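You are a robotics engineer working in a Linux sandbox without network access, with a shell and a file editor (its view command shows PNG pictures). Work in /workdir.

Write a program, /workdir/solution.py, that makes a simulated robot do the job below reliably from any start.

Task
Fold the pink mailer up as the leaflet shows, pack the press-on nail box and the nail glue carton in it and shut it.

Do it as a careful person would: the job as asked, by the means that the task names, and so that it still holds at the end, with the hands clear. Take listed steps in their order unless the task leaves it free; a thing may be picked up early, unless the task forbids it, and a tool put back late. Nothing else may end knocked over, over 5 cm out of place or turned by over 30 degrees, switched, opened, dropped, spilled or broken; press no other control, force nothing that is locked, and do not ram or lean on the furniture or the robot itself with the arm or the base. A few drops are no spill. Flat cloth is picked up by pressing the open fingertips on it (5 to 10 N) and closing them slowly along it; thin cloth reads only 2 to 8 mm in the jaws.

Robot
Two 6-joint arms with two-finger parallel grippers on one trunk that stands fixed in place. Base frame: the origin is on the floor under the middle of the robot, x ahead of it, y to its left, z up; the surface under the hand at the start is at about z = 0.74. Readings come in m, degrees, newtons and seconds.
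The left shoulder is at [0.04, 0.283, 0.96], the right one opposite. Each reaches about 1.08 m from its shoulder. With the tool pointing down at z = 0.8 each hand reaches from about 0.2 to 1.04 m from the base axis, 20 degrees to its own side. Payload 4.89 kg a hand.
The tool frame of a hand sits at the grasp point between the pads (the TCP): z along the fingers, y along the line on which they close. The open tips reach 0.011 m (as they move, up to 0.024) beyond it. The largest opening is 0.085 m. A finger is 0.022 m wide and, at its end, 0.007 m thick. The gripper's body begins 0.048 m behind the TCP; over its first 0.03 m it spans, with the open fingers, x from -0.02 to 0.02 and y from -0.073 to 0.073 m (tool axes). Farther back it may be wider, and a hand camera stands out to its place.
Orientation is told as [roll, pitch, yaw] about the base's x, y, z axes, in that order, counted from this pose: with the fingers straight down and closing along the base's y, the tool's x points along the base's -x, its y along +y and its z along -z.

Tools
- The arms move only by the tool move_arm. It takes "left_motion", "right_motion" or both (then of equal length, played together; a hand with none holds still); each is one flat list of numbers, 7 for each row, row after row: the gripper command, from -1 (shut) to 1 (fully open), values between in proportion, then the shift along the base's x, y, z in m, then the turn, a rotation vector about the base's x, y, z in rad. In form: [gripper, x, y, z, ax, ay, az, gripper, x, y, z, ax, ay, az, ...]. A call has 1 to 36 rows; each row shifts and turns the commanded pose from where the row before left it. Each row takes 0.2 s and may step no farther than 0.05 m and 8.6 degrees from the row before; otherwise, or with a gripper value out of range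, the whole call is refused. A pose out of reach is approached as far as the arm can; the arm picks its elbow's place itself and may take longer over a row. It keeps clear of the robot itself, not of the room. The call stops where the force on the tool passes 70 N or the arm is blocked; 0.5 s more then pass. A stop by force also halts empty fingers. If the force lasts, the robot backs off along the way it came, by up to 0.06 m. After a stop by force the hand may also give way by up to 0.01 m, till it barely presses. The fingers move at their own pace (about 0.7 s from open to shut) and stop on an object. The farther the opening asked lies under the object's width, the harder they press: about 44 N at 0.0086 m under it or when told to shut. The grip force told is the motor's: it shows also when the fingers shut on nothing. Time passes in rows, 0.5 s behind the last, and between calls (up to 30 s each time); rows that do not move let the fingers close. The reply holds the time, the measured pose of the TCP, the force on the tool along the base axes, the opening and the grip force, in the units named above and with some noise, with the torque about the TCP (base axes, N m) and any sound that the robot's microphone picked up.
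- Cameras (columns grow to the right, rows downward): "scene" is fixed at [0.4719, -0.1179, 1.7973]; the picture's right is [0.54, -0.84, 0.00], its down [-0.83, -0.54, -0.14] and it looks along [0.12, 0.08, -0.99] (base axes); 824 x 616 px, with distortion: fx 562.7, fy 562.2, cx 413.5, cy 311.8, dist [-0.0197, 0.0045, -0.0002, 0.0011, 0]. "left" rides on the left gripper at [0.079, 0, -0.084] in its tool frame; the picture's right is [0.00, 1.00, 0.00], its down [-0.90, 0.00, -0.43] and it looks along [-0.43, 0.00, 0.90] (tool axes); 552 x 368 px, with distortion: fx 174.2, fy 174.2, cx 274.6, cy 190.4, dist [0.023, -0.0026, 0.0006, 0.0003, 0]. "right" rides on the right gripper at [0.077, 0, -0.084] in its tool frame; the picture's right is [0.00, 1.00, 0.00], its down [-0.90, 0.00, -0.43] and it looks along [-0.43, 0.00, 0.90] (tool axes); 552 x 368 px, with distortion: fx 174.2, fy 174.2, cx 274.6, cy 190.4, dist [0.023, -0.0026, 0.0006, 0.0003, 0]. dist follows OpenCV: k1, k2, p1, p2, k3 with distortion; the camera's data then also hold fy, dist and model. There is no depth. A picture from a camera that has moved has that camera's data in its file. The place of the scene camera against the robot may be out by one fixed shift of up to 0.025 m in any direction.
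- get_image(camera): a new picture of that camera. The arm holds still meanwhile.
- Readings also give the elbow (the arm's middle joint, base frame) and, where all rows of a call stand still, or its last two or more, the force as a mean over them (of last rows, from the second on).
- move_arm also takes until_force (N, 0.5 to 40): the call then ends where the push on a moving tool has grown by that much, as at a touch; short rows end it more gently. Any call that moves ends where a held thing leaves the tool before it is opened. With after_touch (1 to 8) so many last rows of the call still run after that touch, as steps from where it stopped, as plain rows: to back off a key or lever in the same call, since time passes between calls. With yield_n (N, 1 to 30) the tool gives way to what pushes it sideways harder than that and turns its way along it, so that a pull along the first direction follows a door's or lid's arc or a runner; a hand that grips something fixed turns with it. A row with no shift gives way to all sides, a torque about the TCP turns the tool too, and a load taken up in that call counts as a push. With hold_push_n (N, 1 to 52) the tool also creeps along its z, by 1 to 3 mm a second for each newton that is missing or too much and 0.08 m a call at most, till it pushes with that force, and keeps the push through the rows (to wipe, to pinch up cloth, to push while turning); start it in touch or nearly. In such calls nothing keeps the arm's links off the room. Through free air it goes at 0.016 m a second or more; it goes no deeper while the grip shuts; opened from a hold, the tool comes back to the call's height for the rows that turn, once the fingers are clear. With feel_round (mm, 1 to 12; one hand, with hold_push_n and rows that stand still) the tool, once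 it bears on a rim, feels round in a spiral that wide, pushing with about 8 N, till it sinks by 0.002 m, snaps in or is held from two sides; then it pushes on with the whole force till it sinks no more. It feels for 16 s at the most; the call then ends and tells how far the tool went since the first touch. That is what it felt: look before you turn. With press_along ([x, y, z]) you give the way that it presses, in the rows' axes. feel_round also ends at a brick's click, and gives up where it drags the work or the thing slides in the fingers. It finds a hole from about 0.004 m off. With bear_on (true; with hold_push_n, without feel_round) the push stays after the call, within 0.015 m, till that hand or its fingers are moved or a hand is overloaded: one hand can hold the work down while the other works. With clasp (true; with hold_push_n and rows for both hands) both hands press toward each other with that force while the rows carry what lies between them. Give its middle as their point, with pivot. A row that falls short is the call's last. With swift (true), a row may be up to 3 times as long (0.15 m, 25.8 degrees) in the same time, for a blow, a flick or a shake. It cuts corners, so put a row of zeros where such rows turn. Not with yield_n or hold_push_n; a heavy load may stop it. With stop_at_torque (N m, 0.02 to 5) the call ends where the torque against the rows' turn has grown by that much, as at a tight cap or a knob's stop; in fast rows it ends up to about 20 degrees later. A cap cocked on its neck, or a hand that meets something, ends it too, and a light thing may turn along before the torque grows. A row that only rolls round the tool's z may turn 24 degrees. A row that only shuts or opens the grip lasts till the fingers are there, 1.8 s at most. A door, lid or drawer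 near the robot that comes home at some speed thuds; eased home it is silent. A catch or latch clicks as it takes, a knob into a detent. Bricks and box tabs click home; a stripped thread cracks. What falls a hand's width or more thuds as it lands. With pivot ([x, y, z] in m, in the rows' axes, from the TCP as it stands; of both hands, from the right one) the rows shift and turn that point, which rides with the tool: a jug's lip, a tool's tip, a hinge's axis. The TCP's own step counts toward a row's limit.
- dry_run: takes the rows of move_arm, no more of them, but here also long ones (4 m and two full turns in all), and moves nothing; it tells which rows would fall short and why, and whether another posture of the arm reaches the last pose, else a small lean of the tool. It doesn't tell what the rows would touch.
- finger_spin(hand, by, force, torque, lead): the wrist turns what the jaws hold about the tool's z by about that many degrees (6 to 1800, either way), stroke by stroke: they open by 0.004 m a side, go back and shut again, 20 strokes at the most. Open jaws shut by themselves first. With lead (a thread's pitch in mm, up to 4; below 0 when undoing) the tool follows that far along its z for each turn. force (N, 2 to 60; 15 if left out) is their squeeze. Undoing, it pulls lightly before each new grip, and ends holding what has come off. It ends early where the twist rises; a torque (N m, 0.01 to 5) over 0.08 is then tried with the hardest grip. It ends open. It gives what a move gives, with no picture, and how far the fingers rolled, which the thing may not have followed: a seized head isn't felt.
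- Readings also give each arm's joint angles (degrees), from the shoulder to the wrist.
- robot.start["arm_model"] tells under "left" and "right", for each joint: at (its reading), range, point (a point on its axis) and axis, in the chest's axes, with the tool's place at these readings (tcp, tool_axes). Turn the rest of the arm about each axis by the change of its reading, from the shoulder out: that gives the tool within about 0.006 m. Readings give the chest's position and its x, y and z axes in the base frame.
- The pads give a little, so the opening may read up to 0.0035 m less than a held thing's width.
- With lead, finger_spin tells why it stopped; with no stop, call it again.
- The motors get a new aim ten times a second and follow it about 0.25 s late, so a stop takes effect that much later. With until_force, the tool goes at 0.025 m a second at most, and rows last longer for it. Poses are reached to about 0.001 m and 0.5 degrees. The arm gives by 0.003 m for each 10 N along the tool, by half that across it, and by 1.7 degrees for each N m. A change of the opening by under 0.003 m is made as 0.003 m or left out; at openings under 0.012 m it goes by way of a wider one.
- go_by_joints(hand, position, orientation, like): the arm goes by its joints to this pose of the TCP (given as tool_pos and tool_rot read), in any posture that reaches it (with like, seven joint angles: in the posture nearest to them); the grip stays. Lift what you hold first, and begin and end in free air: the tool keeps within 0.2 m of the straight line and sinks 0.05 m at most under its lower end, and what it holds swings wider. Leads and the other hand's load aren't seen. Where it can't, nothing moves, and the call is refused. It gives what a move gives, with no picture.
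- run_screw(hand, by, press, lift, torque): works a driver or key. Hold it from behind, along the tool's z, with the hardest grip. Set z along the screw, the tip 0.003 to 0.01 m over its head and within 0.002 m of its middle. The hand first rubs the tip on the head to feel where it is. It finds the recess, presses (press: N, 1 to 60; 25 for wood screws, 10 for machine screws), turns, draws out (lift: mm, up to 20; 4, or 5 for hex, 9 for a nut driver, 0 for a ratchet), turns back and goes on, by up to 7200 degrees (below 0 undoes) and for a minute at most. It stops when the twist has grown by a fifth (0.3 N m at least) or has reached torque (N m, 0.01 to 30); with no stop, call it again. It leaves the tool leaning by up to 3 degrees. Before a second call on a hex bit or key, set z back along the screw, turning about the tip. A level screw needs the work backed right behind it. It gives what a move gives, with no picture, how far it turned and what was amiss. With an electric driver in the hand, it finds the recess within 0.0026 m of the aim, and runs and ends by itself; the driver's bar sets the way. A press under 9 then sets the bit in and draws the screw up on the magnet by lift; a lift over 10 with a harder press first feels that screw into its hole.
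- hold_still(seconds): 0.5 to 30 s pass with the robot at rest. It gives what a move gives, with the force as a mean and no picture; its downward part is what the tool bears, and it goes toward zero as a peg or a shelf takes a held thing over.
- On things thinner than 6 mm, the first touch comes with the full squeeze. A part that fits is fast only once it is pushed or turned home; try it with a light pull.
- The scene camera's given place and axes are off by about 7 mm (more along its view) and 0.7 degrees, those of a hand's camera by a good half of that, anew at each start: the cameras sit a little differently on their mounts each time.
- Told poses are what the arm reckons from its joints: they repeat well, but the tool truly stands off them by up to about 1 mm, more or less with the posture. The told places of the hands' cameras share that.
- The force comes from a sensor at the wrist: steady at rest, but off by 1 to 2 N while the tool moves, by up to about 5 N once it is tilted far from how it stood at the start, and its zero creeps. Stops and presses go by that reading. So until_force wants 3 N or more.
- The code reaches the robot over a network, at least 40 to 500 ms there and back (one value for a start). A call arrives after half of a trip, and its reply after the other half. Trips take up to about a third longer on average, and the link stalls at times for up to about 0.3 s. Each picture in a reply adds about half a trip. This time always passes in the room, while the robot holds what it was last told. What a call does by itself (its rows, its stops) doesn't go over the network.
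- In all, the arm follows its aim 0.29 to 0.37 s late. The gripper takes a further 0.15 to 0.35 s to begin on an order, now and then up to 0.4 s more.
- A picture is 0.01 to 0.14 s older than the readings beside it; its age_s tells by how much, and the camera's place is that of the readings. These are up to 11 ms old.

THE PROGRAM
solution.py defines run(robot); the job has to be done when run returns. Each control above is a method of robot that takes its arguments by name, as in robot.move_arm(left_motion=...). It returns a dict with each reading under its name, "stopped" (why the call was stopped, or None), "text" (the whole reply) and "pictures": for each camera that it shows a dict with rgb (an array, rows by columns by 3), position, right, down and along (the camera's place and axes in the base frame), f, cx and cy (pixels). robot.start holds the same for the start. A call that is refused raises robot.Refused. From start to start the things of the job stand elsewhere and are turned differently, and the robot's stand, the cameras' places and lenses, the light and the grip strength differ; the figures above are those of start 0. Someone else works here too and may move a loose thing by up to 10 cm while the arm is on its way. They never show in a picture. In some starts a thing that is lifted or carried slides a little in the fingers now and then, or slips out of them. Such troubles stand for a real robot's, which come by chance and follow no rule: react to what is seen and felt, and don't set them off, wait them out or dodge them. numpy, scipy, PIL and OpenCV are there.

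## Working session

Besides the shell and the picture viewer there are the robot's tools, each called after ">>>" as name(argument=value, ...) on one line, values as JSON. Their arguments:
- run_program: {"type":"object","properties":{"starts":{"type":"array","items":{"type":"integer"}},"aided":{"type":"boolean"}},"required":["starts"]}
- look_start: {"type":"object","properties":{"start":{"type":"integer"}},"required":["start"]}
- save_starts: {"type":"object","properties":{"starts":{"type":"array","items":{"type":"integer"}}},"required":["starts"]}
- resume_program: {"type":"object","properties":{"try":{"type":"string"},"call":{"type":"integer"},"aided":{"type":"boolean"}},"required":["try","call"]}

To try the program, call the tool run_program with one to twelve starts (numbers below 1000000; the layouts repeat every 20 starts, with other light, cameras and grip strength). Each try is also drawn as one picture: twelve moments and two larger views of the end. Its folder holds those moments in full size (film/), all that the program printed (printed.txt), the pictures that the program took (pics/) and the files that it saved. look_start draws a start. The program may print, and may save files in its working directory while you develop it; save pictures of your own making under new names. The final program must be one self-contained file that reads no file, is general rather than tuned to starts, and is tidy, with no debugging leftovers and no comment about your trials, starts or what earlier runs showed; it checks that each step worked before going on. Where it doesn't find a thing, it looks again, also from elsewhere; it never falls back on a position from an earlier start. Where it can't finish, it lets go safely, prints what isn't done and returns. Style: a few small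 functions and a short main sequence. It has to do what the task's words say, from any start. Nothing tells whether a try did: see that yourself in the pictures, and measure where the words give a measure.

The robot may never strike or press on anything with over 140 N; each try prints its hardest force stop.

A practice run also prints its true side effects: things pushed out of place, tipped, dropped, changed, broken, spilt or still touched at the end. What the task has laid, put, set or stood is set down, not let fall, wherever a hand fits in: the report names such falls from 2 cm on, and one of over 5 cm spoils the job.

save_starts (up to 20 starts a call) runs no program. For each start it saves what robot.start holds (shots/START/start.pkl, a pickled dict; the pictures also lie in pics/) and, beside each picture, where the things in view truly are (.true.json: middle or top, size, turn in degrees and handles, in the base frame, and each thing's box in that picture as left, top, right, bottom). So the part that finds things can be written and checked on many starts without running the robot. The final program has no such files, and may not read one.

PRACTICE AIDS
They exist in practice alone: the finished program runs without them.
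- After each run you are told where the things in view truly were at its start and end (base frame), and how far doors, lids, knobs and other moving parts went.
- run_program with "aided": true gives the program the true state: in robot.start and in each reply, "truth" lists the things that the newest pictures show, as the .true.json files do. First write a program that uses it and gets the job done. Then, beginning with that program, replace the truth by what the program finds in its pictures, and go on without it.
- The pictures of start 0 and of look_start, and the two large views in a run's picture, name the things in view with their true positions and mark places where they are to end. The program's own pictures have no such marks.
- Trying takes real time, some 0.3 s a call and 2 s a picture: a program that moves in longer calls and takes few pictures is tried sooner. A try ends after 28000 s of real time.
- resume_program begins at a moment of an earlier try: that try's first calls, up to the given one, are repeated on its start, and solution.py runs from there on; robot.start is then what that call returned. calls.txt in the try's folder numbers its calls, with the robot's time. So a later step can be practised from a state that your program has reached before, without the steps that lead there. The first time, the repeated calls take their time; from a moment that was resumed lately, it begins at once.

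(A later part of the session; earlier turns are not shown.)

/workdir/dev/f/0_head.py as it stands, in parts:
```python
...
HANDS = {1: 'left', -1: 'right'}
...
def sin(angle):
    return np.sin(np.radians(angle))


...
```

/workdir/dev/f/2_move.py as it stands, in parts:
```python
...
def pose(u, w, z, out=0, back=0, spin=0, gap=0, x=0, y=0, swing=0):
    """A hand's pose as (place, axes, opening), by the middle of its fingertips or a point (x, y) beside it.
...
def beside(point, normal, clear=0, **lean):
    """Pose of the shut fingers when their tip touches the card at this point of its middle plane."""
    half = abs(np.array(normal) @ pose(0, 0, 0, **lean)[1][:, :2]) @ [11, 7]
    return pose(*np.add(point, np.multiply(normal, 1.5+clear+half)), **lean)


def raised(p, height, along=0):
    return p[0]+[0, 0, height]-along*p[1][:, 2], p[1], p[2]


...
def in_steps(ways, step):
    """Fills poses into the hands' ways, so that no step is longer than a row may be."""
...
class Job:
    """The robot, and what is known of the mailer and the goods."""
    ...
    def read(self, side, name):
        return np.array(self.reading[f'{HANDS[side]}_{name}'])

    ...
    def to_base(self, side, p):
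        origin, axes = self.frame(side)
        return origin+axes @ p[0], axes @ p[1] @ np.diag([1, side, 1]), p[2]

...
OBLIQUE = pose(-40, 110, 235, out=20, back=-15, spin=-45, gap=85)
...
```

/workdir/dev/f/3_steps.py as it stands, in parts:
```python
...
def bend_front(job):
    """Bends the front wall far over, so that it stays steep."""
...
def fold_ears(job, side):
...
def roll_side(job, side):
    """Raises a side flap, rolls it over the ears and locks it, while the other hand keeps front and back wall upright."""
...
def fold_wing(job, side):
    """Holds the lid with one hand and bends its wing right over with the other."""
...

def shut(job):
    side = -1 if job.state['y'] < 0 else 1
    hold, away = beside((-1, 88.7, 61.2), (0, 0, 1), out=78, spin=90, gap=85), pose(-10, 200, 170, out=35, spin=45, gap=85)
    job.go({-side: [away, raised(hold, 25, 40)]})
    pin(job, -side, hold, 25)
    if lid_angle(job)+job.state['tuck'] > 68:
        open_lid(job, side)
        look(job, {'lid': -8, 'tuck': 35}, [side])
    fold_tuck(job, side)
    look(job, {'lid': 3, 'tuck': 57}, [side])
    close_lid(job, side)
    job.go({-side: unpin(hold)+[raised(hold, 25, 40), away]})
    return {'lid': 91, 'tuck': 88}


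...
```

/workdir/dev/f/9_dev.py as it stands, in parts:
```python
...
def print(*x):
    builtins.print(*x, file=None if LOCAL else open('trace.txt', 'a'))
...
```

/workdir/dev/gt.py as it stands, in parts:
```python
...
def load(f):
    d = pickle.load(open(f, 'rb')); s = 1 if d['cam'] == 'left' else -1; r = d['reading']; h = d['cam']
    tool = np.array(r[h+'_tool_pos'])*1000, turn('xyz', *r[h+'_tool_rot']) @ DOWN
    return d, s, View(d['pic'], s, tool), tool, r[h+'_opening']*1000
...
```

```bash
cd /workdir; python3 - <<'E'
import pickle,glob,json
p=glob.glob('shots/*/start.pkl')[0]; s=pickle.load(open(p,'rb'))
print(p); print(json.dumps(s['arm_model']['right'],default=lambda a:a.tolist())[:1500])
print([k for k in s])
E
grep "leant\|blocked" runs/032_start13/trace.txt | cut -c1-250 | head -4
```

```text
shots/3/start.pkl
{"at": [-2.35, 9.45, 0.0, 103.6, 113.03, 90.0, -2.39], "range": [[-170.0, 170.0], [-95.0, 112.0], [0.0, 0.0], [2.0, 164.0], [-66.0, 273.0], [-170.0, 170.0], [-175.0, 175.0]], "point": [[0.06, -0.42, 0.0], [0.0657, -0.2821, 0.0], [0.0657, -0.2821, 0.0], [0.13, -0.4159, 0.4192], [0.4904, -0.4307, 0.2657], [0.4956, -0.3038, 0.2657], [0.5955, -0.3079, 0.1657]], "axis": [[0.0, 0.0, 1.0], [0.041, 0.9992, 0.0], [0.0, 0.0, 0.0], [0.041, 0.9992, 0.0], [-0.041, -0.9992, 0.0], [-0.9992, 0.041, 0.0005], [-0.0005, 0.0, -1.0]], "slides": [false, false, false, false, false, false, false], "tcp": [0.5954, -0.3079, 0.0236], "tool_axes": [[-1.0, -0.0006, 0.0005], [-0.0006, 1.0, 0.0], [-0.0005, 0.0, -1.0]]}
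['stopped', 'text', 'time', 'left_tool_pos', 'left_tool_rot', 'left_wrist_force', 'left_torque', 'left_opening', 'left_grasp_force', 'left_joint angles', 'left_elbow', 'right_tool_pos', 'right_tool_rot', 'right_wrist_force', 'right_torque', 'right_opening', 'right_grasp_force', 'right_joint angles', 'right_elbow', 'chest position', 'chest axes', 'pictures', 'arm_model']
403 fold_tuck:867 t895.5 | F[-3,-3,0] o60.0 g0 | F[-1,0,0] o85.2 g0 the left wrist leant on something, up to 17 N stops so far: 2, the hardest at 70 N stopped in row 17 (left hand): the force on the tool passed its limit at 70 N (the readings are fro
404 back_off:928 t897.9 | F[-2,-2,4] o79.9 g0 | F[-2,0,-1] o85.2 g0 the left wrist leant on something, up to 78 N stops so far: 3, the hardest at 70 N stopped in row 7 (left hand): the arm was blocked; the commanded pose is now the measured one
 STOP 404 back_off:928 stopped in row 7 (left hand): the arm was blocked; the commanded pose is now the measured 
Gave up: stopped in row 7 (left hand): the arm was blocked; the commanded pose is now the measured one. Not done: 
```

```bash
cd /workdir
head -c 1200 runs/037_start32/calls.txt; echo; sed -n 1,6p runs/037_start32/calls.txt | cut -c1-200
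cat > dev/arm.py <<'E'
"""IK along a path with the arm model: height of the wrist links over the table."""
import numpy as np, pickle
from scipy.spatial.transform import Rotation as Rot
exec(''.join(open(f'/workdir/dev/f/{n}.py').read() for n in ('0_head', '1_see', '2_move', '3_steps', '4_main')))
ST = pickle.load(open('/workdir/shots/3/start.pkl', 'rb')); MODEL = ST['arm_model']
def fk(h, q):
    M = MODEL[h]; R = np.eye(3); t = np.zeros(3); pts = []; ax = []
    for p, a, x in zip(M['point'], M['axis'], q):
        p = np.array(p)+[0, 0, .96]; a = np.array(a); pts.append(R @ p+t); ax.append(R @ a)
        if a.any(): Q = Rot.from_rotvec(a*x).as_matrix(); t = R @ (p-Q @ p)+t; R = R @ Q
    return R @ (np.array(M['tcp'])+[0, 0, .96])+t, R @ np.array(M['tool_axes']).T, np.array(pts), np.array(ax)
def ik(h, p, R, q):
    M = MODEL[h]
    for _ in range(20):
        P, Q, pts, ax = fk(h, q); e = np.r_[p-P, .2*Rot.from_matrix(R @ Q.T).as_rotvec()]
        if np.linalg.norm(e) < 2e-4: break
        J = np.vstack([np.cross(ax, P-pts).T, .2*ax.T]); q = q+J.T @ np.linalg.solve(J @ J.T+1e-5*np.eye(6), e)
    return q, pts, np.degrees(q)+M['at']
class Rb: start = ST; Refused = Exception
def along(side, path, x, y, yaw):
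    job = Job(Rb); job.state.update(x=x, y=y, yaw=yaw); h = HANDS[side]; q = np.zeros(7); out = []
    way = in_steps({side: [job.aim[side]]+[job.to_base(side, p) for p in [OBLIQUE]+path]}, 45)[side]
    for p, R, g in way:
        q, pts, deg = ik(h, p/1000, R, q); out.append((pts[4:, 2]*1000-740, deg))
    return out
E
cd dev; python3 - <<'E'
from arm import *
away=pose(-10, 200, 170, out=35, spin=45, gap=85)
for name,side,x,y,yaw in (('32',-1,517,87,-4),('34',-1,500,69,-3),('21',1,500,-50,3),('mid',-1,490,0,0),('own',-1,490,-60,0),('far',-1,560,90,-9),('near',-1,450,90,9)):
    hold=beside((-1, 88.7, 61.2), (0, 0, 1), out=78, spin=90, gap=85)
    o=along(side,[away,raised(hold,25,40),raised(hold,-7)],x,y,yaw)
    print(name,o[-1][0].round(),o[-1][1].round())
E
```

```text
1 2.1 s move_arm
2 2.2 s get_image
3 2.3 s get_image
4 6.3 s move_arm
5 6.4 s get_image
6 6.5 s get_image
7 9.4 s move_arm
8 9.5 s get_image
9 9.6 s get_image
10 13.5 s move_arm
11 15.0 s move_arm
12 16.9 s move_arm
13 17.9 s move_arm
14 20.5 s move_arm
15 22.6 s move_arm
16 23.8 s move_arm
17 25.5 s move_arm
18 26.8 s move_arm
19 28.1 s move_arm
20 32.4 s move_arm
21 33.8 s move_arm
22 35.1 s move_arm
23 36.8 s move_arm
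24 38.1 s move_arm
25 43.0 s move_arm
26 44.2 s move_arm
27 45.5 s move_arm
28 46.4 s move_arm
29 49.3 s move_arm
30 52.5 s move_arm
31 52.5 s get_image
32 52.6 s get_image
33 56.2 s move_arm
34 61.5 s move_arm
35 62.3 s move_arm
36 63.6 s move_arm
37 67.7 s move_arm
38 69.6 s move_arm
39 71.1 s move_arm
40 73.6 s move_arm
41 76.1 s move_arm
42 76.2 s get_image
43 78.2 s move_arm
44 79.7 s move_arm
45 81.6 s move_arm
46 82.8 s move_arm
47 83.9 s move_arm
48 89.2 s move_arm
49 92.7 s move_arm
50 95.4 s move_arm
51 97.8 s move_arm
52 97.9 s get_image
53 98.1 s get_image
54 105.0 s move_arm
55 105.8 s move_arm
56 107.3 s move_arm
57 109.8 s move_arm
58 111.9 s move_arm
59 111.9 s get_image
60 112.1 s get_image
61 116.0 s move_arm
62 117.5 s move_arm
63 119.3 s move_ar
1 2.1 s move_arm
2 2.2 s get_image
3 2.3 s get_image
4 6.3 s move_arm
5 6.4 s get_image
6 6.5 s get_image
32 [60. 60. 98.] [  5.  57.   0. 122. 215.  15. 127.]
34 [77. 77. 98.] [  3.  54.   0. 127. 206.  13. 115.]
21 [95. 95. 98.] [  0.  51.   0. 130. 195.  12. 104.]
mid [168. 168.  98.] [ -7.  38.   0. 132. 141.  14.  60.]
own [196. 196.  98.] [-15.  34.   0. 130. 113.  19.  38.]
far [43. 43. 98.] [  6.  60.   0. 116. 225.  19. 141.]
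near [146. 146.  98.] [  6.  43.   0. 127. 154.  12.  74.]
```

```bash
cd /workdir/dev; cat >> arm.py <<'E'
class Fake(Job):
    def __init__(s, **st):
        super().__init__(Rb); s.state.update(st); s.q = {k: np.zeros(7) for k in HANDS}; s.log = []; s.home = np.array([st['x'], st['y']]); s.first_x = st['x']; s.gap = 3
        s.go({k: [OBLIQUE] for k in HANDS}); s.log = []
    def go(s, paths, step=45):
        import sys
        count = max(map(len, paths.values())); f = sys._getframe(1)
        ways = in_steps({k: [s.aim[k]]+[s.to_base(k, p) for p in path+path[-1:]*(count-len(path))] for k, path in paths.items()}, 45)
        for k, way in ways.items():
            for p, R, g in way[1:]:
                s.q[k], pts, deg = ik(HANDS[k], p/1000, R, s.q[k]); s.log.append((pts[4:, 2].min()*1000-740, pts[4, 2]*1000-740, k, f.f_code.co_name, deg))
            s.aim[k] = way[-1]
    def opening(s, k): return s.gap
    def force(s, k): return np.zeros(3)
def nothing(*a, **k): pass
press = look = check_front = check_good = nothing
E
cat > a1.py <<'E'
from arm import *
import arm, sys
from multiprocessing import Pool
BOX = dict(front=89, back=89)
def lock(j): j.clicked=True
STEPS = {'bend_front': (lambda j: bend_front(j), dict(front=49, back=60)),
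 'ears1': (lambda j: fold_ears(j, 1), dict(front=67, back=60)), 'ears-1': (lambda j: fold_ears(j, -1), dict(front=67, back=60)),
 'roll1': (lambda j: (setattr(j,'gap',12), roll_side(j, 1)), dict(front=70, back=53)), 'roll-1': (lambda j: (setattr(j,'gap',12), roll_side(j, -1)), dict(front=70, back=53)),
 'lean': (lean_lid, BOX), 'wing1': (lambda j: fold_wing(j, 1), dict(BOX, lid=-11)), 'wing-1': (lambda j: fold_wing(j, -1), dict(BOX, lid=-11)),
 'shut': (shut, dict(BOX, lid=-11)), 'reshut': (shut, dict(BOX, lid=40, tuck=57))}
def one(a):
    n, x, y, yaw = a; f, st = STEPS[n]; j = Fake(x=x, y=y, yaw=yaw, **st); f(j)
    lo = min(j.log, key=lambda l: l[1]); sg = min(j.log, key=lambda l: min(abs(l[4][5]), 180-abs(l[4][5])))
    return n, x, y, yaw, lo, sg
if __name__ == '__main__':
    names = sys.argv[1:] or STEPS
    R = Pool(8).map(one, list(itertools.product(names, (450, 560), (-90, -45, -1, 1, 45, 90), (-9, 0, 9))))
    for n in names:
        for r in sorted([r for r in R if r[0] == n], key=lambda r: r[4][1])[:2]: print(*r[:4], 'wrist1', round(r[4][1]), r[4][2:4], r[4][4].round())
        r = min([r for r in R if r[0] == n], key=lambda r: min(abs(r[5][4][5]), 180-abs(r[5][4][5]))); print('   sing', *r[1:4], r[5][2:4], r[5][4].round())
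E
nproc; time OMP_NUM_THREADS=1 python3 a1.py
```

```text
2
bend_front 560 -1 -9 wrist1 179 (1, 'bend_front') [ 37.  36.   0. 132. 201. 106.  23.]
bend_front 560 1 9 wrist1 179 (-1, 'bend_front') [ 37.  36.   0. 132. 201. 106.  23.]
   sing 450 -90 9 (1, 'bend_front') [ 65.  33.   0. 117. 162. 124.  71.]
ears1 450 -90 9 wrist1 148 (1, 'fold_ear') [ 19.  42.   0. 130. 207.  57.  34.]
ears1 560 -90 9 wrist1 152 (1, 'fold_ear') [ 15.  45.   0. 116. 193.  55.  29.]
   sing 560 45 -9 (1, 'fold_ear') [ -3.  36.   0. 118. 155.  43. -17.]
ears-1 450 90 -9 wrist1 148 (-1, 'fold_ear') [ 19.  42.   0. 130. 207.  57.  34.]
ears-1 560 90 -9 wrist1 152 (-1, 'fold_ear') [ 15.  45.   0. 115. 193.  55.  29.]
   sing 560 -45 9 (-1, 'fold_ear') [ -3.  36.   0. 118. 155.  43. -17.]
roll1 560 90 -9 wrist1 138 (1, 'lock_side') [ 12.  44.   0. 131. 219.  92.   2.]
roll1 450 90 -9 wrist1 138 (1, 'lock_side') [ 17.  44.   0. 145. 233.  96.   6.]
   sing 560 -90 -9 (1, 'curl_side') [  9.  31.   0. 109. 141.  40.   0.]
roll-1 560 -90 9 wrist1 138 (-1, 'lock_side') [ 12.  44.   0. 131. 219.  92.   2.]
roll-1 450 -90 9 wrist1 138 (-1, 'lock_side') [ 17.  44.   0. 145. 233.  96.   6.]
   sing 560 90 9 (-1, 'curl_side') [  9.  31.   0. 109. 141.  40.   0.]
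lean 560 90 -9 wrist1 288 (1, 'take_front') [ 20.  26.   0. 117. 144.  90. -79.]
lean 450 90 -9 wrist1 288 (1, 'take_front') [ 25.  18.   0. 131. 150.  90. -74.]
   sing 450 -90 9 (-1, 'lean_lid') [ -0. -16.   0. 134. 129.  70. -48.]
wing1 450 -90 9 wrist1 171 (1, 'fold_wing') [ 15.  38.   0. 130. 215.  42.  69.]
wing1 560 -90 9 wrist1 174 (1, 'fold_wing') [ 12.  42.   0. 115. 201.  40.  65.]
   sing 450 -1 -9 (1, 'fold_wing') [ -1.  24.   0. 132. 156.  27.  13.]
wing-1 450 90 -9 wrist1 171 (-1, 'fold_wing') [ 15.  38.   0. 130. 215.  42.  69.]
wing-1 560 90 -9 wrist1 174 (-1, 'fold_wing') [ 12.  42.   0. 115. 201.  40.  65.]
   sing 450 1 9 (-1, 'fold_wing') [ -1.  24.   0. 132. 156.  27.  13.]
shut 450 90 -9 wrist1 39 (-1, 'pin') [  7.  61.   0. 130. 244.  20. 145.]
shut 450 -90 9 wrist1 39 (1, 'pin') [  7.  61.   0. 130. 244.  20. 145.]
   sing 450 90 0 (-1, 'shut') [  0.  39.   0. 138. 177.  12.  90.]
reshut 450 -45 0 wrist1 10 (-1, 'fold_tuck') [ 31.  76.   0. 141. 313.  93. -93.]
reshut 560 -1 0 wrist1 10 (-1, 'fold_tuck') [ 27.  67.   0. 129. 291.  89. -93.]
   sing 450 90 0 (-1, 'shut') [  0.  39.   0. 138. 177.  12.  90.]
real	0m15.592s
user	0m30.330s
sys	0m0.105s
```

```bash
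cd /workdir/dev; sed -i "s/^    side = -1 if job.state\['y'\] < 0 else 1$/    side = 1 if job.state['y'] < 0 else -1/" f/3_steps.py; grep -n "^    side = 1 if job.state\['y'\] < 0 else -1$" f/3_steps.py; OMP_NUM_THREADS=1 python3 a1.py shut; python3 - <<'E'
from arm import *
for x in (450,490,560):
  for y in (-90,-45,-1):
    o=[]
    for yaw in (-9,-4,0,9):
        j=Fake(x=x,y=y,yaw=yaw,front=89,back=89,lid=-11); shut(j)
        H=[l for l in j.log if l[2]==-1]; W=[l for l in j.log if l[2]==1]
        o.append(f"{min(l[1] for l in H):.0f}/{min(l[4][5] for l in H):.0f} e{max(l[4][3] for l in H):.0f} w{min(l[1] for l in W):.0f} e{max(l[4][3] for l in W):.0f}")
    print(x,y,*o,sep='  |  ')
E
cd ..; for r in runs/03[257]_start*; do grep -E '^(fold_wing-1) ' $r/trace.txt | tail -1 | grep -oE ' -?[0-9]+,-?[0-9]+,-?[0-9]+ '; done | tr -d '\n'
```

```text
109:    side = 1 if job.state['y'] < 0 else -1
496:    side = 1 if job.state['y'] < 0 else -1
shut 560 -1 -9 wrist1 95 (-1, 'pin') [ -6.  51.   0. 128. 192.  12. 104.]
shut 560 1 9 wrist1 95 (1, 'pin') [ -6.  51.   0. 128. 192.  12. 104.]
   sing 450 -1 -9 (-1, 'pin') [ -8.  48.   0. 146. 198.  12.  94.]
450  |  -90  |  195/19 e145 w131 e137  |  201/22 e140 w131 e136  |  205/24 e138 w131 e135  |  209/29 e134 w132 e132
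450  |  -45  |  168/14 e148 w131 e143  |  186/16 e142 w131 e143  |  194/19 e137 w131 e142  |  205/24 e133 w131 e139
450  |  -1  |  112/12 e149 w132 e149  |  150/13 e143 w131 e148  |  172/14 e139 w131 e148  |  196/19 e130 w131 e145
490  |  -90  |  189/17 e140 w131 e133  |  198/20 e135 w131 e133  |  202/22 e134 w131 e132  |  208/28 e130 w132 e129
490  |  -45  |  158/13 e142 w131 e139  |  180/15 e136 w131 e139  |  191/18 e132 w131 e138  |  204/23 e128 w131 e136
490  |  -1  |  104/12 e144 w132 e144  |  144/12 e138 w131 e144  |  168/14 e133 w131 e144  |  195/19 e126 w131 e142
560  |  -90  |  177/15 e130 w131 e126  |  191/18 e127 w131 e126  |  198/20 e125 w131 e125  |  207/26 e121 w131 e123
560  |  -45  |  141/12 e132 w132 e131  |  171/14 e126 w131 e131  |  186/16 e123 w131 e131  |  202/22 e119 w131 e129
560  |  -1  |  95/12 e133 w132 e135  |  136/12 e127 w132 e136  |  162/13 e122 w131 e136  |  194/18 e117 w131 e134
 506,-65,-6  506,-35,-4  504,82,-2  497,1,3  507,73,-2  496,-3,-2  491,-2,-1  507,-21,-2  499,2,0  481,50,2  510,75,-0  494,11,-2  530,-49,0  497,26,-2  466,-11,-6  501,-48,-4  498,81,-1  496,-59,-3  484,-25,-0  491,-43,-2  491,51,0  508,11,2  495,-50,-0  505,3,-0  507,-29,-4  497,13,-2  500,-42,-4  517,87,-4  505,69,-4  499,8,-2  562,60,0  489,-15,-1  508,-55,-0 
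```

```bash
cd /workdir; python3 - <<'E'
import re
s=open('dev/f/3_steps.py').read()
s=s.replace("""def shut(job):
    side = 1 if job.state['y'] < 0 else -1
""","""def shut(job):
    \"\"\"The nearer hand holds a side wall down (the other one's wrist would come too low) while the lid is brought home.\"\"\"
    side = 1 if job.state['y'] < job.state['x']*sin(job.state['yaw']) else -1
""")
open('dev/f/3_steps.py','w').write(s)
E
grep -vE '^[0-9]+ ' runs/037_start39/trace.txt | cut -c1-260; echo; awk '/^fold_wing-1/{f=1} f' runs/037_start39/trace.txt | cut -c1-150 | grep -E '^[0-9]+ (close_lid|fold_tuck|pin|press|open_lid)'
```

```text
  good1 span550 z17 s1.91 [-63.0, 431.0, -75.0] err -3 -3 -1 z16 tilt0
  good-1 span550 z17 s1.03 [105.0, 197.0, 88.0] err -4 +7 +2 z16 tilt0
survey c9 p6 t11 511,-145,-12 q0.97 [-0.7 +0.1 +0.2]
 mounts [-0.9, -1.5, 10.0, -0.4, 0.2, 0.1, 1.6, -2.0, 0.8, -0.1, 0.1, 0.1]
 edge 9.7 15N
 prise True level -1.3
 edge 11.5 17N
raise_front c32 p8 t56 516,-146,-12 q0.96 [-1.1 +0.3 +0.0] F51
raise_back. c42 p9 t82 481,-32,-24 q0.95 [-1.7 -0.1 -0.2]
raise_back c52 p11 t106 482,-32,-24 q0.92 [-1.1 -0.2 +0.4] B59
centre c59 p13 t121 488,-34,-0 q0.94 [-0.7 -0.4 -0.3]
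bend_front c70 p15 t145 489,-34,-1 q0.93 [-1.6 +0.1 +0.2] F68
fold_ears1 c80 p17 t173 488,-34,-1 q0.94 [-1.1 +0.2 +0.2] B51 lFE82 lBE80
fold_ears-1 c90 p19 t201 487,-34,-1 q0.93 [-0.6 -0.0 +0.3] rFE81 rBE76
roll_side-1. c100 p20 t228 485,-16,-1 q0.90 [-1.0 -0.5 +0.3]
 STOP 110 roll_side:753 stopped in row 3 (left hand): the held thing left the tool; the commanded pose is now the 
roll_side-1 c114 p22 t280 485,-15,-1 q0.92 [-1.1 -0.4 +0.3] B59
roll_side-1. c123 p23 t302 483,-14,-1 q0.95 [-1.1 +0.6 +0.3] rO37
 STOP 126 roll_side:741 stopped in row 3 (left hand): the held thing left the tool; the commanded pose is now the 
 STOP 131 lock_side:685 stopped in row 13 (right hand): the held thing left the tool; the commanded pose is now th
roll_side-1 c145 p25 t359 CLICK 490,-14,0 q0.95 [-1.1 -0.2 +0.1] F87 B88 lFE82/74 rFE91 rBE90 rO89 rT89/94 rI92/86
roll_side1 c174 p27 t436 CLICK 490,-15,0 q0.93 [-1.4 +0.3 +0.1] F90 lFE90 lBE90 lO88 lT89 lI92/87
lean_lid c180 p29 t453 487,-15,0 q0.94 [-0.9 +0.1 +0.2] L-11
  good-1 span520 z17 s1.17 [88.0, 351.0, -76.0] err -2 +0 -0 z16 tilt0
  good-1 span130 z17 s1.35 [89.0, 351.0, -76.0] err -1 +0 -0 z16 tilt0
  good-1 span30 z86 s0.58 None 
  good-1 span70 z20 s1.08 [1.0, 51.0, 0.0] err -2 +1 +0 z20 tilt0
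pack-1 c196 p35 t482 487,-15,0 q0.94 [-0.6 -0.2 +0.1]
  good1 span520 z17 s1.85 [55.0, 309.0, -86.0] err -2 -0 +0 z16 tilt0
  good1 span130 z17 s2.24 [56.0, 311.0, -86.0] err -1 +2 +0 z16 tilt0
  good1 span30 z94 s1.76 [-5.0, 28.0, 90.0] err -1 +3 +0 z94 tilt0
  good1 span70 z20 s1.41 [-4.0, 24.0, -87.0] err -3 -0 +2 z20 tilt0
pack1 c212 p41 t511 490,-15,-1 q0.95 [-1.4 +0.3 +0.4]
fold_wing1 c220 p43 t535 489,-14,-1 q0.94 [-0.6 -0.4 +0.4] lW90
fold_wing-1 c228 p45 t556 489,-15,-1 q0.93 [-0.9 -0.5 +0.5] rW90
shut. c237 p46 t586 489,-14,-0 q0.89 [-1.0 -0.2 +0.5] L4 tuck55
shut c246 p48 t610 489,-14,-0 q0.97 [-0.9 -0.2 +0.6] L51 tuck45
shut. c253 p49 t632 490,-14,-0 q0.92 [-1.3 -0.1 -0.2] L-4
shut. c259 p50 t651 490,-14,-0 q0.94 [-1.1 +0.1 -0.4] L4 tuck57
shut c268 p52 t675 490,-14,-0 q0.95 [-1.0 -0.2 -0.4] L94 tuck83
The mailer is folded, packed and shut.

230 pin:448 t564.7 | F[2,0,3] o85.2 g0 | F[0,1,0] o85.2 g0
231 pin:450 t566.5 | F[-4,3,37] o85.6 g0 | F[0,1,1] o85.2 g0
232 fold_tuck:900 t571.0 | F[-3,0,36] o85.6 g0 | F[0,-2,2] o2.8 g17
233 fold_tuck:901 t576.7 | F[-2,0,35] o85.6 g1 | F[0,-2,5] o2.8 g17
234 fold_tuck:902 t580.4 | F[-3,2,36] o85.6 g0 | F[4,0,0] o2.8 g17
235 fold_tuck:903 t583.4 | F[-2,2,36] o85.6 g0 | F[1,1,0] o26.0 g0
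238 close_lid:916 t589.7 | F[-3,0,36] o85.6 g0 | F[-1,0,1] o52.4 g0
239 close_lid:918 t594.5 | F[-1,1,36] o85.6 g1 | F[-3,0,3] o34.4 g1
240 close_lid:919 t597.8 | F[-1,0,36] o85.6 g0 | F[0,0,5] o48.4 g1
241 close_lid:920 t600.8 | F[-1,1,36] o85.6 g0 | F[5,4,17] o86.4 g1
242 close_lid:921 t603.2 | F[-1,1,36] o85.6 g0 | F[0,0,0] o85.2 g0
248 pin:448 t618.2 | F[2,0,2] o85.2 g0 | F[0,1,1] o85.2 g0
249 pin:450 t620.1 | F[-8,1,37] o85.6 g1 | F[0,0,1] o85.2 g0
250 open_lid:890 t624.6 | F[-4,1,36] o85.6 g0 | F[1,1,1] o0.0 g17
251 open_lid:891 t629.3 | F[-3,0,36] o85.6 g0 | F[0,1,1] o0.0 g17
254 fold_tuck:900 t637.6 | F[-3,0,36] o85.6 g0 | F[0,1,0] o3.2 g18
255 fold_tuck:901 t641.5 | F[-3,0,36] o85.6 g0 | F[1,1,4] o2.8 g17
256 fold_tuck:902 t645.1 | F[-2,0,36] o85.6 g0 | F[2,0,1] o2.8 g17
257 fold_tuck:903 t648.2 | F[-2,0,36] o85.6 g0 | F[1,1,0] o26.0 g0
260 close_lid:916 t654.4 | F[-2,0,36] o85.6 g1 | F[0,0,0] o52.4 g0
261 close_lid:918 t659.9 | F[-2,0,36] o85.6 g0 | F[-2,2,2] o32.8 g1
262 close_lid:919 t663.2 | F[-2,0,36] o85.6 g0 | F[-1,0,3] o48.0 g0
263 close_lid:920 t666.2 | F[-1,0,37] o85.6 g0 | F[1,1,8] o85.6 g1
264 close_lid:921 t668.5 | F[-1,0,36] o85.6 g0 | F[-1,0,1] o85.2 g0
```

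```bash
cd /workdir; awk '/^fold_ears-1/{f=1} /^roll_side1/{f=0} f' runs/037_start39/trace.txt | cut -c1-140 | grep -vE 'views_from'
```

```text
fold_ears-1 c90 p19 t201 487,-34,-1 q0.93 [-0.6 -0.0 +0.3] rFE81 rBE76
91 roll_side:720 t205.2 | F[0,0,0] o85.2 g0 | F[0,0,0] o0.0 g16
92 take_front:518 t210.2 | F[0,0,1] o2.8 g17 | F[0,0,1] o0.0 g16
93 get_under_side:648 t211.7 | F[1,1,0] o2.8 g17 | F[0,1,1] o0.0 g16
94 get_under_side:650 t213.8 | F[0,2,0] o2.8 g18 | F[0,3,1] o0.0 g16
95 get_under_side:651 t215.2 | F[-2,6,18] o3.2 g17 | F[0,1,0] o0.0 g17
96 get_under_side:653 t219.6 | F[1,0,0] o2.8 g18 | F[0,0,0] o0.0 g16
97 roll_side:732 t222.8 | F[0,0,1] o2.8 g17 | F[-1,1,1] o0.0 g16
98 leave_front:523 t225.7 | F[0,0,0] o30.0 g0 | F[0,0,1] o0.0 g16
roll_side-1. c100 p20 t228 485,-16,-1 q0.90 [-1.0 -0.5 +0.3]
101 roll_side:737 t239.4 | F[1,0,6] o48.8 g0 | F[0,1,1] o0.0 g16
102 roll_side:739 t241.8 | F[1,0,6] o48.8 g1 | F[0,1,1] o0.0 g16
103 roll_side:741 t253.5 | F[0,0,13] o30.0 g1 | F[-1,1,1] o0.0 g16
104 curl_side:662 t256.4 | F[1,0,9] o32.0 g0 | F[-1,0,1] o0.0 g16
105 curl_side:663 t260.1 | F[0,0,9] o32.0 g0 | F[0,0,1] o74.8 g0
106 curl_side:664 t264.4 | F[0,2,8] o32.0 g0 | F[-1,1,1] o69.6 g0
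107 lock_side:685 t267.9 | F[1,1,8] o32.0 g0 | F[0,1,1] o21.6 g0
108 lock_side:689 t269.9 | F[0,1,8] o32.0 g0 | F[-1,4,0] o3.6 g18
109 lock_side:701 t274.6 | F[0,1,8] o32.0 g0 | F[0,1,0] o84.8 g0
110 roll_side:753 t276.3 | F[0,0,0] o28.4 g0 | F[0,0,1] o84.8 g0 stopped in row 3 (left hand): the held thing left the tool; the commanded p
 STOP 110 roll_side:753 stopped in row 3 (left hand): the held thing left the tool; the commanded pose is now the 
111 roll_side:753 t277.4 | F[0,0,0] o28.4 g0 | F[-1,1,0] o84.8 g0
roll_side-1 c114 p22 t280 485,-15,-1 q0.92 [-1.1 -0.4 +0.3] B59
115 roll_side:720 t283.6 | F[1,1,0] o85.2 g0 | F[0,0,1] o0.0 g18
116 take_front:518 t288.6 | F[1,0,3] o2.8 g17 | F[0,1,1] o0.0 g18
117 get_under_side:648 t290.0 | F[0,0,1] o2.8 g17 | F[0,1,2] o0.0 g18
118 get_under_side:650 t292.1 | F[-1,6,-1] o2.8 g17 | F[1,7,1] o0.0 g18
119 get_under_side:651 t293.6 | F[1,1,3] o2.8 g17 | F[-1,2,0] o0.0 g18
120 roll_side:732 t296.8 | F[0,1,3] o2.8 g18 | F[-1,1,1] o0.0 g18
121 leave_front:523 t299.7 | F[0,0,-1] o30.0 g0 | F[0,0,2] o0.0 g18
roll_side-1. c123 p23 t302 483,-14,-1 q0.95 [-1.1 +0.6 +0.3] rO37
124 roll_side:737 t312.1 | F[0,1,7] o49.6 g0 | F[0,1,1] o0.0 g18
125 roll_side:739 t314.4 | F[0,1,7] o49.6 g0 | F[1,1,1] o0.0 g18
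126 roll_side:741 t316.5 | F[0,1,8] o30.0 g0 | F[0,1,0] o0.0 g18 stopped in row 3 (left hand): the held thing left the tool; the commanded p
 STOP 126 roll_side:741 stopped in row 3 (left hand): the held thing left the tool; the commanded pose is now the 
127 roll_side:741 t318.2 | F[-1,1,17] o31.2 g1 | F[0,2,1] o0.0 g18
128 curl_side:662 t321.1 | F[0,0,14] o31.6 g1 | F[0,0,3] o0.0 g18
129 curl_side:663 t324.6 | F[1,1,13] o31.2 g1 | F[1,1,1] o74.0 g0
130 curl_side:664 t328.9 | F[1,0,13] o31.2 g0 | F[0,1,2] o70.4 g1
131 lock_side:685 t332.7 | F[1,0,5] o30.4 g0 | F[-1,-2,0] o20.8 g1 stopped in row 13 (right hand): the held thing left the tool; the command
 STOP 131 lock_side:685 stopped in row 13 (right hand): the held thing left the tool; the commanded pose is now th
132 lock_side:685 t333.8 | F[0,1,13] o31.6 g1 | F[0,-2,0] o20.8 g2
133 lock_side:689 t336.1 | F[-1,1,13] o31.6 g1 | F[0,5,1] o9.2 g21
134 lock_side:691 t340.9 | F[0,0,12] o31.6 g0 | F[-1,-2,-1] o9.6 g14
135 press:444 t343.5 | F[0,-1,11] o31.6 g0 | F[-1,-1,14] o10.0 g10
136 press:444 t345.1 | F[1,-1,11] o31.6 g1 | F[0,0,29] o10.0 g10
137 press:444 t346.4 | F[1,-1,11] o31.6 g0 | F[-2,0,34] o10.0 g11
138 press:444 t348.0 | F[0,0,10] o31.6 g0 | F[-1,-1,47] o10.4 g12 heard: click, click
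139 press:444 t349.5 | F[0,-1,11] o31.6 g0 | F[-1,-4,54] o10.4 g12
140 lock_side:696 t353.0 | F[0,0,11] o31.6 g0 | F[0,0,1] o12.8 g0
141 lock_side:698 t355.4 | F[0,0,11] o31.6 g0 | F[0,0,-1] o29.6 g0
142 roll_side:753 t356.9 | F[0,0,0] o28.0 g0 | F[0,0,-1] o29.6 g0
roll_side-1 c145 p25 t359 CLICK 490,-14,0 q0.95 [-1.1 -0.2 +0.1] F87 B88 lFE82/74 rFE91 rBE90 rO89 rT89/94 rI92/86
146 roll_side:720 t363.1 | F[2,-1,1] o0.0 g18 | F[0,0,1] o85.2 g0
147 take_front:518 t368.0 | F[1,-1,2] o0.0 g18 | F[0,0,1] o2.8 g17
148 fold_ear:600 t373.2 | F[1,0,2] o0.0 g18 | F[-1,0,0] o2.8 g17
149 fold_ear:600 t378.1 | F[1,0,1] o0.0 g18 | F[0,-1,0] o2.8 g17
150 get_under_side:648 t379.4 | F[2,0,1] o0.0 g18 | F[0,0,0] o2.8 g18
151 get_under_side:650 t381.4 | F[3,6,3] o0.0 g18 | F[-1,6,-2] o2.8 g17
152 get_under_side:651 t382.9 | F[1,1,1] o0.0 g18 | F[-1,0,1] o2.8 g18
153 roll_side:739 t386.4 | F[2,1,2] o0.0 g18 | F[-1,1,1] o2.8 g17
154 curl_side:662 t389.2 | F[1,1,3] o0.0 g18 | F[0,0,1] o3.2 g17
155 curl_side:663 t392.7 | F[1,0,2] o74.0 g0 | F[-1,-1,1] o2.8 g17
156 curl_side:664 t396.3 | F[1,1,3] o70.0 g0 | F[-1,0,1] o2.8 g17
157 lock_side:685 t399.8 | F[1,-2,5] o24.0 g7 | F[0,-1,0] o2.8 g17
158 lock_side:689 t401.5 | F[1,5,8] o23.2 g19 | F[-1,2,-1] o2.8 g17
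159 lock_side:689 t403.3 | F[1,6,8] o19.2 g15 | F[-1,4,1] o3.2 g17
160 lock_side:689 t405.2 | F[2,2,3] o19.6 g17 | F[-2,2,0] o3.2 g17
161 lock_side:689 t407.5 | F[1,9,5] o22.8 g21 | F[-2,6,2] o3.2 g17
162 lock_side:689 t409.9 | F[2,7,3] o15.6 g6 | F[-2,6,2] o3.2 g17
163 lock_side:689 t412.4 | F[2,-3,5] o15.6 g21 | F[0,0,7] o2.8 g17
164 lock_side:689 t414.3 | F[3,5,1] o9.2 g20 | F[-2,5,2] o2.8 g17
165 lock_side:691 t419.4 | F[0,1,0] o9.6 g14 | F[-1,1,2] o2.8 g17
166 press:444 t421.9 | F[0,2,20] o9.6 g10 | F[0,0,1] o2.8 g17 heard: click, click
167 press:444 t423.4 | F[0,3,31] o9.6 g10 | F[0,0,1] o3.2 g17
168 press:444 t424.6 | F[1,3,36] o9.6 g10 | F[0,0,1] o3.2 g18
169 lock_side:696 t428.2 | F[1,0,0] o12.8 g0 | F[0,0,2] o2.8 g17
170 lock_side:698 t430.7 | F[0,1,0] o30.0 g0 | F[0,1,2] o2.8 g18
171 leave_front:523 t433.3 | F[0,0,0] o30.0 g0 | F[0,-1,0] o30.0 g0
```

```bash
cd /workdir; for s in 13 26 32; do echo == $s; awk '/^roll_side1\./{f=1} /^roll_side-1/{f=0} f' runs/037_start$s/trace.txt | cut -c1-140 | grep -vE 'views_from' | sed -E 's/ t[0-9.]+ / /; s/stopped in row.*//' | head -42; done
```

```text
== 13
roll_side1. c99 p20 492,6,1 q0.89 [-0.2 -0.1 +0.3] lO36
100 roll_side:737 | F[0,-1,0] o0.0 g32 | F[0,1,6] o47.5 g0
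101 roll_side:739 | F[0,0,1] o0.0 g32 | F[0,1,6] o47.5 g0
102 roll_side:741 | F[0,0,1] o0.0 g32 | F[-1,0,12] o28.1 g1
103 curl_side:662 | F[1,1,3] o0.0 g32 | F[-1,-1,11] o28.1 g0
104 curl_side:663 | F[0,0,1] o73.9 g0 | F[-1,0,11] o28.1 g0
105 curl_side:664 | F[0,0,1] o70.1 g1 | F[-1,0,11] o28.1 g0
106 lock_side:685 | F[1,-2,1] o20.9 g0 | F[-1,0,11] o28.3 g1
107 lock_side:689 | F[0,5,1] o9.1 g45 | F[-1,1,11] o28.1 g0
108 lock_side:691 | F[-5,3,4] o10.8 g19 | F[0,1,10] o27.6 g0
109 press:444 | F[-6,7,30] o10.8 g19 | F[1,1,9] o27.6 g0
110 press:444 | F[-4,5,32] o10.8 g20 | F[1,1,9] o27.6 g0
111 press:444 | F[-4,5,36] o10.8 g20 | F[1,1,9] o27.6 g0
112 press:444 | F[-2,7,40] o10.8 g19 | F[1,1,8] o27.6 g0
113 press:444 | F[-4,6,54] o10.8 g19 | F[1,1,8] o27.6 g0
114 press:444 | F[-3,6,59] o10.8 g20 | F[1,1,8] o27.6 g0
115 lock_side:696 | F[3,0,-1] o12.7 g1 | F[-1,0,9] o27.6 g0
116 lock_side:701 | F[0,0,0] o85.2 g0 | F[0,0,8] o27.6 g0
117 roll_side:753 | F[0,0,0] o85.2 g0 | F[0,0,0] o30.0 g0
roll_side1 c120 p22 491,8,5 q0.97 [-0.4 +0.9 +0.7] B58 lO52 lT37 lI70 rBE72
121 roll_side:720 | F[0,-1,1] o0.0 g36 | F[0,0,0] o85.2 g0
122 roll_side:737 | F[0,-1,1] o0.0 g36 | F[0,0,6] o47.5 g0
123 roll_side:741 | F[0,-1,1] o0.0 g36 | F[-1,2,13] o28.8 g1
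124 press_ridge:672 | F[0,0,1] o0.0 g36 | F[0,0,12] o28.8 g0
125 press_ridge:674 | F[1,1,6] o0.0 g35 | F[0,0,11] o28.8 g0
126 press:444 | F[-4,2,27] o0.0 g35 | F[0,0,11] o28.8 g0
127 press:444 | F[-7,4,40] o0.0 g35 | F[0,0,10] o28.8 g0
128 press:444 | F[-7,4,44] o0.0 g35 | F[0,0,10] o28.3 g0
129 press_ridge:676 | F[0,-1,0] o0.0 g36 | F[0,1,11] o28.8 g0
130 press_ridge:677 | F[0,0,1] o0.0 g36 | F[0,1,11] o28.8 g0
131 roll_side:748 | F[1,0,0] o44.4 g0 | F[-1,1,10] o28.3 g0
132 roll_side:748 | F[1,0,0] o44.4 g0 | F[-1,1,10] o28.3 g0
133 lock_side:685 | F[1,-4,0] o21.6 g2 | F[-1,0,10] o28.3 g0
134 lock_side:689 | F[2,3,6] o9.1 g45 | F[0,1,9] o28.3 g0
135 lock_side:691 | F[-3,0,2] o10.8 g24 | F[0,0,9] o28.1 g0
136 press:444 | F[-6,5,21] o10.8 g23 | F[1,0,8] o28.1 g0
137 press:444 | F[-6,6,35] o10.8 g24 | F[1,0,8] o28.1 g0 heard: click, click
138 press:444 | F[-6,7,38] o10.8 g23 | F[1,0,8] o28.1 g0
139 lock_side:696 | F[1,0,0] o13.2 g0 | F[0,1,9] o27.6 g0
140 lock_side:698 | F[1,0,0] o30.5 g0 | F[0,1,9] o27.6 g0
141 roll_side:753 | F[1,0,0] o30.5 g0 | F[0,0,0] o30.0 g0
roll_side1 c144 p24 CLICK 501,8,3 q0.93 [+0.0 +0.4 -0.3] F90 B88 lFE91 lBE90 lO89 lT89/81 lI92/98 rFE82/76
== 26
roll_side1. c140 p22 485,8,1 q0.90 [-0.6 +0.9 +0.1] lO37
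141 roll_side:737 | F[1,0,1] o0.0 g28 | F[-1,0,7] o49.1 g0
142 roll_side:739 | F[1,2,1] o0.0 g29 | F[-1,1,7] o49.1 g0
143 roll_side:741 | F[0,2,1] o0.0 g29 | F[-1,0,13] o28.4 g0
144 curl_side:662 | F[0,1,4] o0.0 g29 | F[-2,-1,13] o28.8 g1
145 curl_side:663 | F[1,0,2] o74.3 g0 | F[-2,0,12] o28.8 g0
146 curl_side:664 | F[1,1,1] o69.6 g0 | F[-1,-1,12] o28.8 g0
147 lock_side:685 | F[0,-1,0] o20.9 g1 | F[-1,1,6] o27.6 g0 
 STOP 147 lock_side:685 
148 lock_side:685 | F[-1,-2,0] o20.9 g2 | F[-2,0,16] o29.3 g1
149 lock_side:689 | F[0,4,0] o9.2 g36 | F[-2,2,14] o29.3 g0
150 lock_side:691 | F[-1,3,2] o11.2 g16 | F[-1,0,12] o28.8 g0
151 press:444 | F[0,5,22] o10.8 g16 | F[-1,1,12] o28.8 g0
152 press:444 | F[1,3,31] o10.8 g16 | F[-1,0,12] o28.8 g0
153 press:444 | F[1,4,38] o10.8 g16 | F[-1,1,11] o28.8 g0
154 press:444 | F[1,7,55] o10.8 g17 | F[-1,1,11] o28.8 g0
155 press:444 | F[2,7,60] o10.8 g17 | F[-1,1,11] o28.8 g0
156 lock_side:696 | F[0,-2,0] o13.2 g0 | F[-1,0,12] o28.8 g0
157 lock_side:701 | F[0,0,1] o85.3 g0 | F[-1,1,11] o29.3 g0
158 roll_side:753 | F[0,0,1] o85.3 g0 | F[-1,0,-1] o30.0 g0
roll_side1 c161 p24 491,10,-1 q0.93 [-0.3 +1.1 -0.2] B60 lO52 lT34/39 lI73/68
162 roll_side:720 | F[0,0,1] o0.0 g26 | F[-1,0,-1] o84.8 g0
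163 roll_side:737 | F[0,0,1] o0.0 g26 | F[0,1,8] o49.6 g1
164 roll_side:741 | F[0,1,1] o0.0 g26 | F[-1,3,14] o30.8 g1
165 press_ridge:672 | F[0,1,1] o0.0 g26 | F[-1,2,14] o30.8 g0
166 press_ridge:674 | F[0,2,3] o0.0 g26 | F[-1,1,14] o30.8 g0
167 press:444 | F[-5,6,25] o0.0 g26 | F[-1,2,14] o30.8 g0
168 press:444 | F[-7,6,40] o0.0 g26 | F[-1,2,14] o30.8 g0
169 press:444 | F[-9,5,44] o0.0 g26 | F[-1,2,13] o30.8 g0
170 press_ridge:676 | F[0,0,0] o0.0 g26 | F[-1,2,13] o30.8 g0
171 press_ridge:677 | F[0,0,1] o0.0 g26 | F[0,2,13] o30.8 g0
172 roll_side:748 | F[0,1,0] o44.4 g0 | F[-2,1,13] o30.8 g0
173 roll_side:748 | F[0,1,0] o44.4 g0 | F[-2,1,13] o30.8 g0
174 lock_side:685 | F[0,-1,1] o21.6 g1 | F[-2,0,13] o30.8 g0
175 lock_side:689 | F[1,1,1] o9.2 g36 | F[-1,1,12] o30.8 g0
176 lock_side:691 | F[-1,-1,1] o10.4 g20 | F[-1,0,11] o30.4 g0
177 press:444 | F[-3,3,23] o10.4 g19 | F[-1,0,10] o30.4 g0
178 press:444 | F[1,4,28] o10.4 g20 | F[-1,0,10] o30.4 g0
179 press:444 | F[1,4,34] o10.4 g20 | F[0,0,10] o30.4 g0
180 press:444 | F[1,4,37] o10.4 g20 | F[-1,0,10] o30.4 g0
181 press:444 | F[3,3,42] o10.8 g16 | F[-2,0,10] o30.4 g0 heard: click, click
182 press:444 | F[3,1,56] o10.8 g16 | F[-2,0,10] o30.4 g0
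== 32
roll_side1. c99 p20 493,84,1 q0.94 [-0.2 +0.8 +0.4] lO37
100 roll_side:737 | F[0,1,-1] o0.0 g19 | F[0,1,6] o48.0 g0
101 roll_side:739 | F[1,2,-1] o0.0 g19 | F[0,1,7] o48.0 g1
102 roll_side:741 | F[1,2,0] o0.0 g19 | F[0,0,13] o26.8 g1
103 curl_side:662 | F[0,0,2] o0.0 g19 | F[-1,0,12] o27.6 g0
104 curl_side:663 | F[0,1,0] o74.0 g0 | F[0,0,12] o27.6 g0
105 curl_side:664 | F[1,2,0] o70.0 g0 | F[0,0,12] o27.6 g0
106 lock_side:685 | F[0,0,0] o20.8 g1 | F[-1,1,6] o26.0 g0 
 STOP 106 lock_side:685 
107 lock_side:685 | F[1,-1,1] o20.8 g1 | F[-1,3,18] o28.4 g1
108 lock_side:689 | F[0,6,1] o9.6 g23 | F[-1,1,13] o28.8 g1
109 lock_side:691 | F[-4,3,0] o11.2 g16 | F[1,1,11] o28.4 g0
110 press:444 | F[-3,5,29] o11.2 g17 | F[1,1,10] o28.4 g0
111 press:444 | F[-3,5,26] o10.8 g16 | F[1,1,10] o28.4 g0
112 press:444 | F[-3,6,33] o10.8 g15 | F[1,1,10] o28.4 g0
113 press:444 | F[-3,6,37] o10.8 g16 | F[1,1,10] o28.4 g0
114 press:444 | F[-1,7,54] o11.2 g16 | F[1,1,10] o28.4 g0
115 press:444 | F[1,7,56] o11.2 g16 | F[1,1,10] o28.4 g0
116 lock_side:696 | F[0,-1,0] o13.2 g1 | F[-1,0,11] o28.4 g0
117 lock_side:701 | F[0,1,-1] o85.2 g0 | F[1,0,10] o28.4 g0
118 roll_side:753 | F[0,1,-1] o85.2 g0 | F[0,0,0] o29.6 g0
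roll_side1 c121 p22 497,86,-0 q0.94 [-0.2 +0.8 -0.2] B58 tuck4 lO51 lT36 lI71
122 roll_side:720 | F[0,1,0] o0.0 g24 | F[2,1,0] o85.2 g0
123 roll_side:737 | F[0,1,0] o0.0 g24 | F[0,1,5] o53.6 g0 
 STOP 123 roll_side:737 
124 roll_side:737 | F[1,1,0] o0.0 g24 | F[0,0,7] o50.0 g0
125 roll_side:741 | F[0,1,0] o0.0 g23 | F[0,0,11] o32.0 g0
126 press_ridge:672 | F[0,1,-1] o0.0 g24 | F[0,0,12] o31.2 g0
127 press_ridge:674 | F[-1,1,6] o0.0 g19 | F[0,0,11] o30.8 g0
128 press:444 | F[-6,0,25] o0.0 g19 | F[0,0,11] o30.8 g0
129 press:444 | F[-11,3,38] o0.0 g18 | F[0,0,10] o30.8 g0
130 press:444 | F[-12,3,43] o0.0 g19 | F[0,-1,10] o30.8 g0
131 press_ridge:676 | F[0,1,-1] o0.0 g24 | F[0,1,11] o31.2 g0
132 press_ridge:677 | F[0,1,-1] o0.0 g24 | F[1,1,11] o31.2 g0
133 roll_side:748 | F[0,2,2] o44.8 g1 | F[0,0,11] o31.2 g0
134 roll_side:748 | F[0,1,2] o44.8 g1 | F[0,0,11] o31.2 g0
135 lock_side:685 | F[0,-1,0] o20.8 g1 | F[0,0,11] o31.2 g0
136 lock_side:689 | F[0,3,0] o9.2 g29 | F[0,1,11] o31.2 g0
137 lock_side:691 | F[-4,2,1] o12.0 g19 | F[1,1,10] o30.8 g0
138 press:444 | F[-1,2,25] o11.6 g17 | F[1,1,10] o30.8 g0
139 press:444 | F[-5,4,25] o11.2 g14 | F[0,1,10] o30.8 g0 heard: click, click
140 press:444 | F[-5,5,33] o11.2 g15 | F[0,1,9] o30.8 g0
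```

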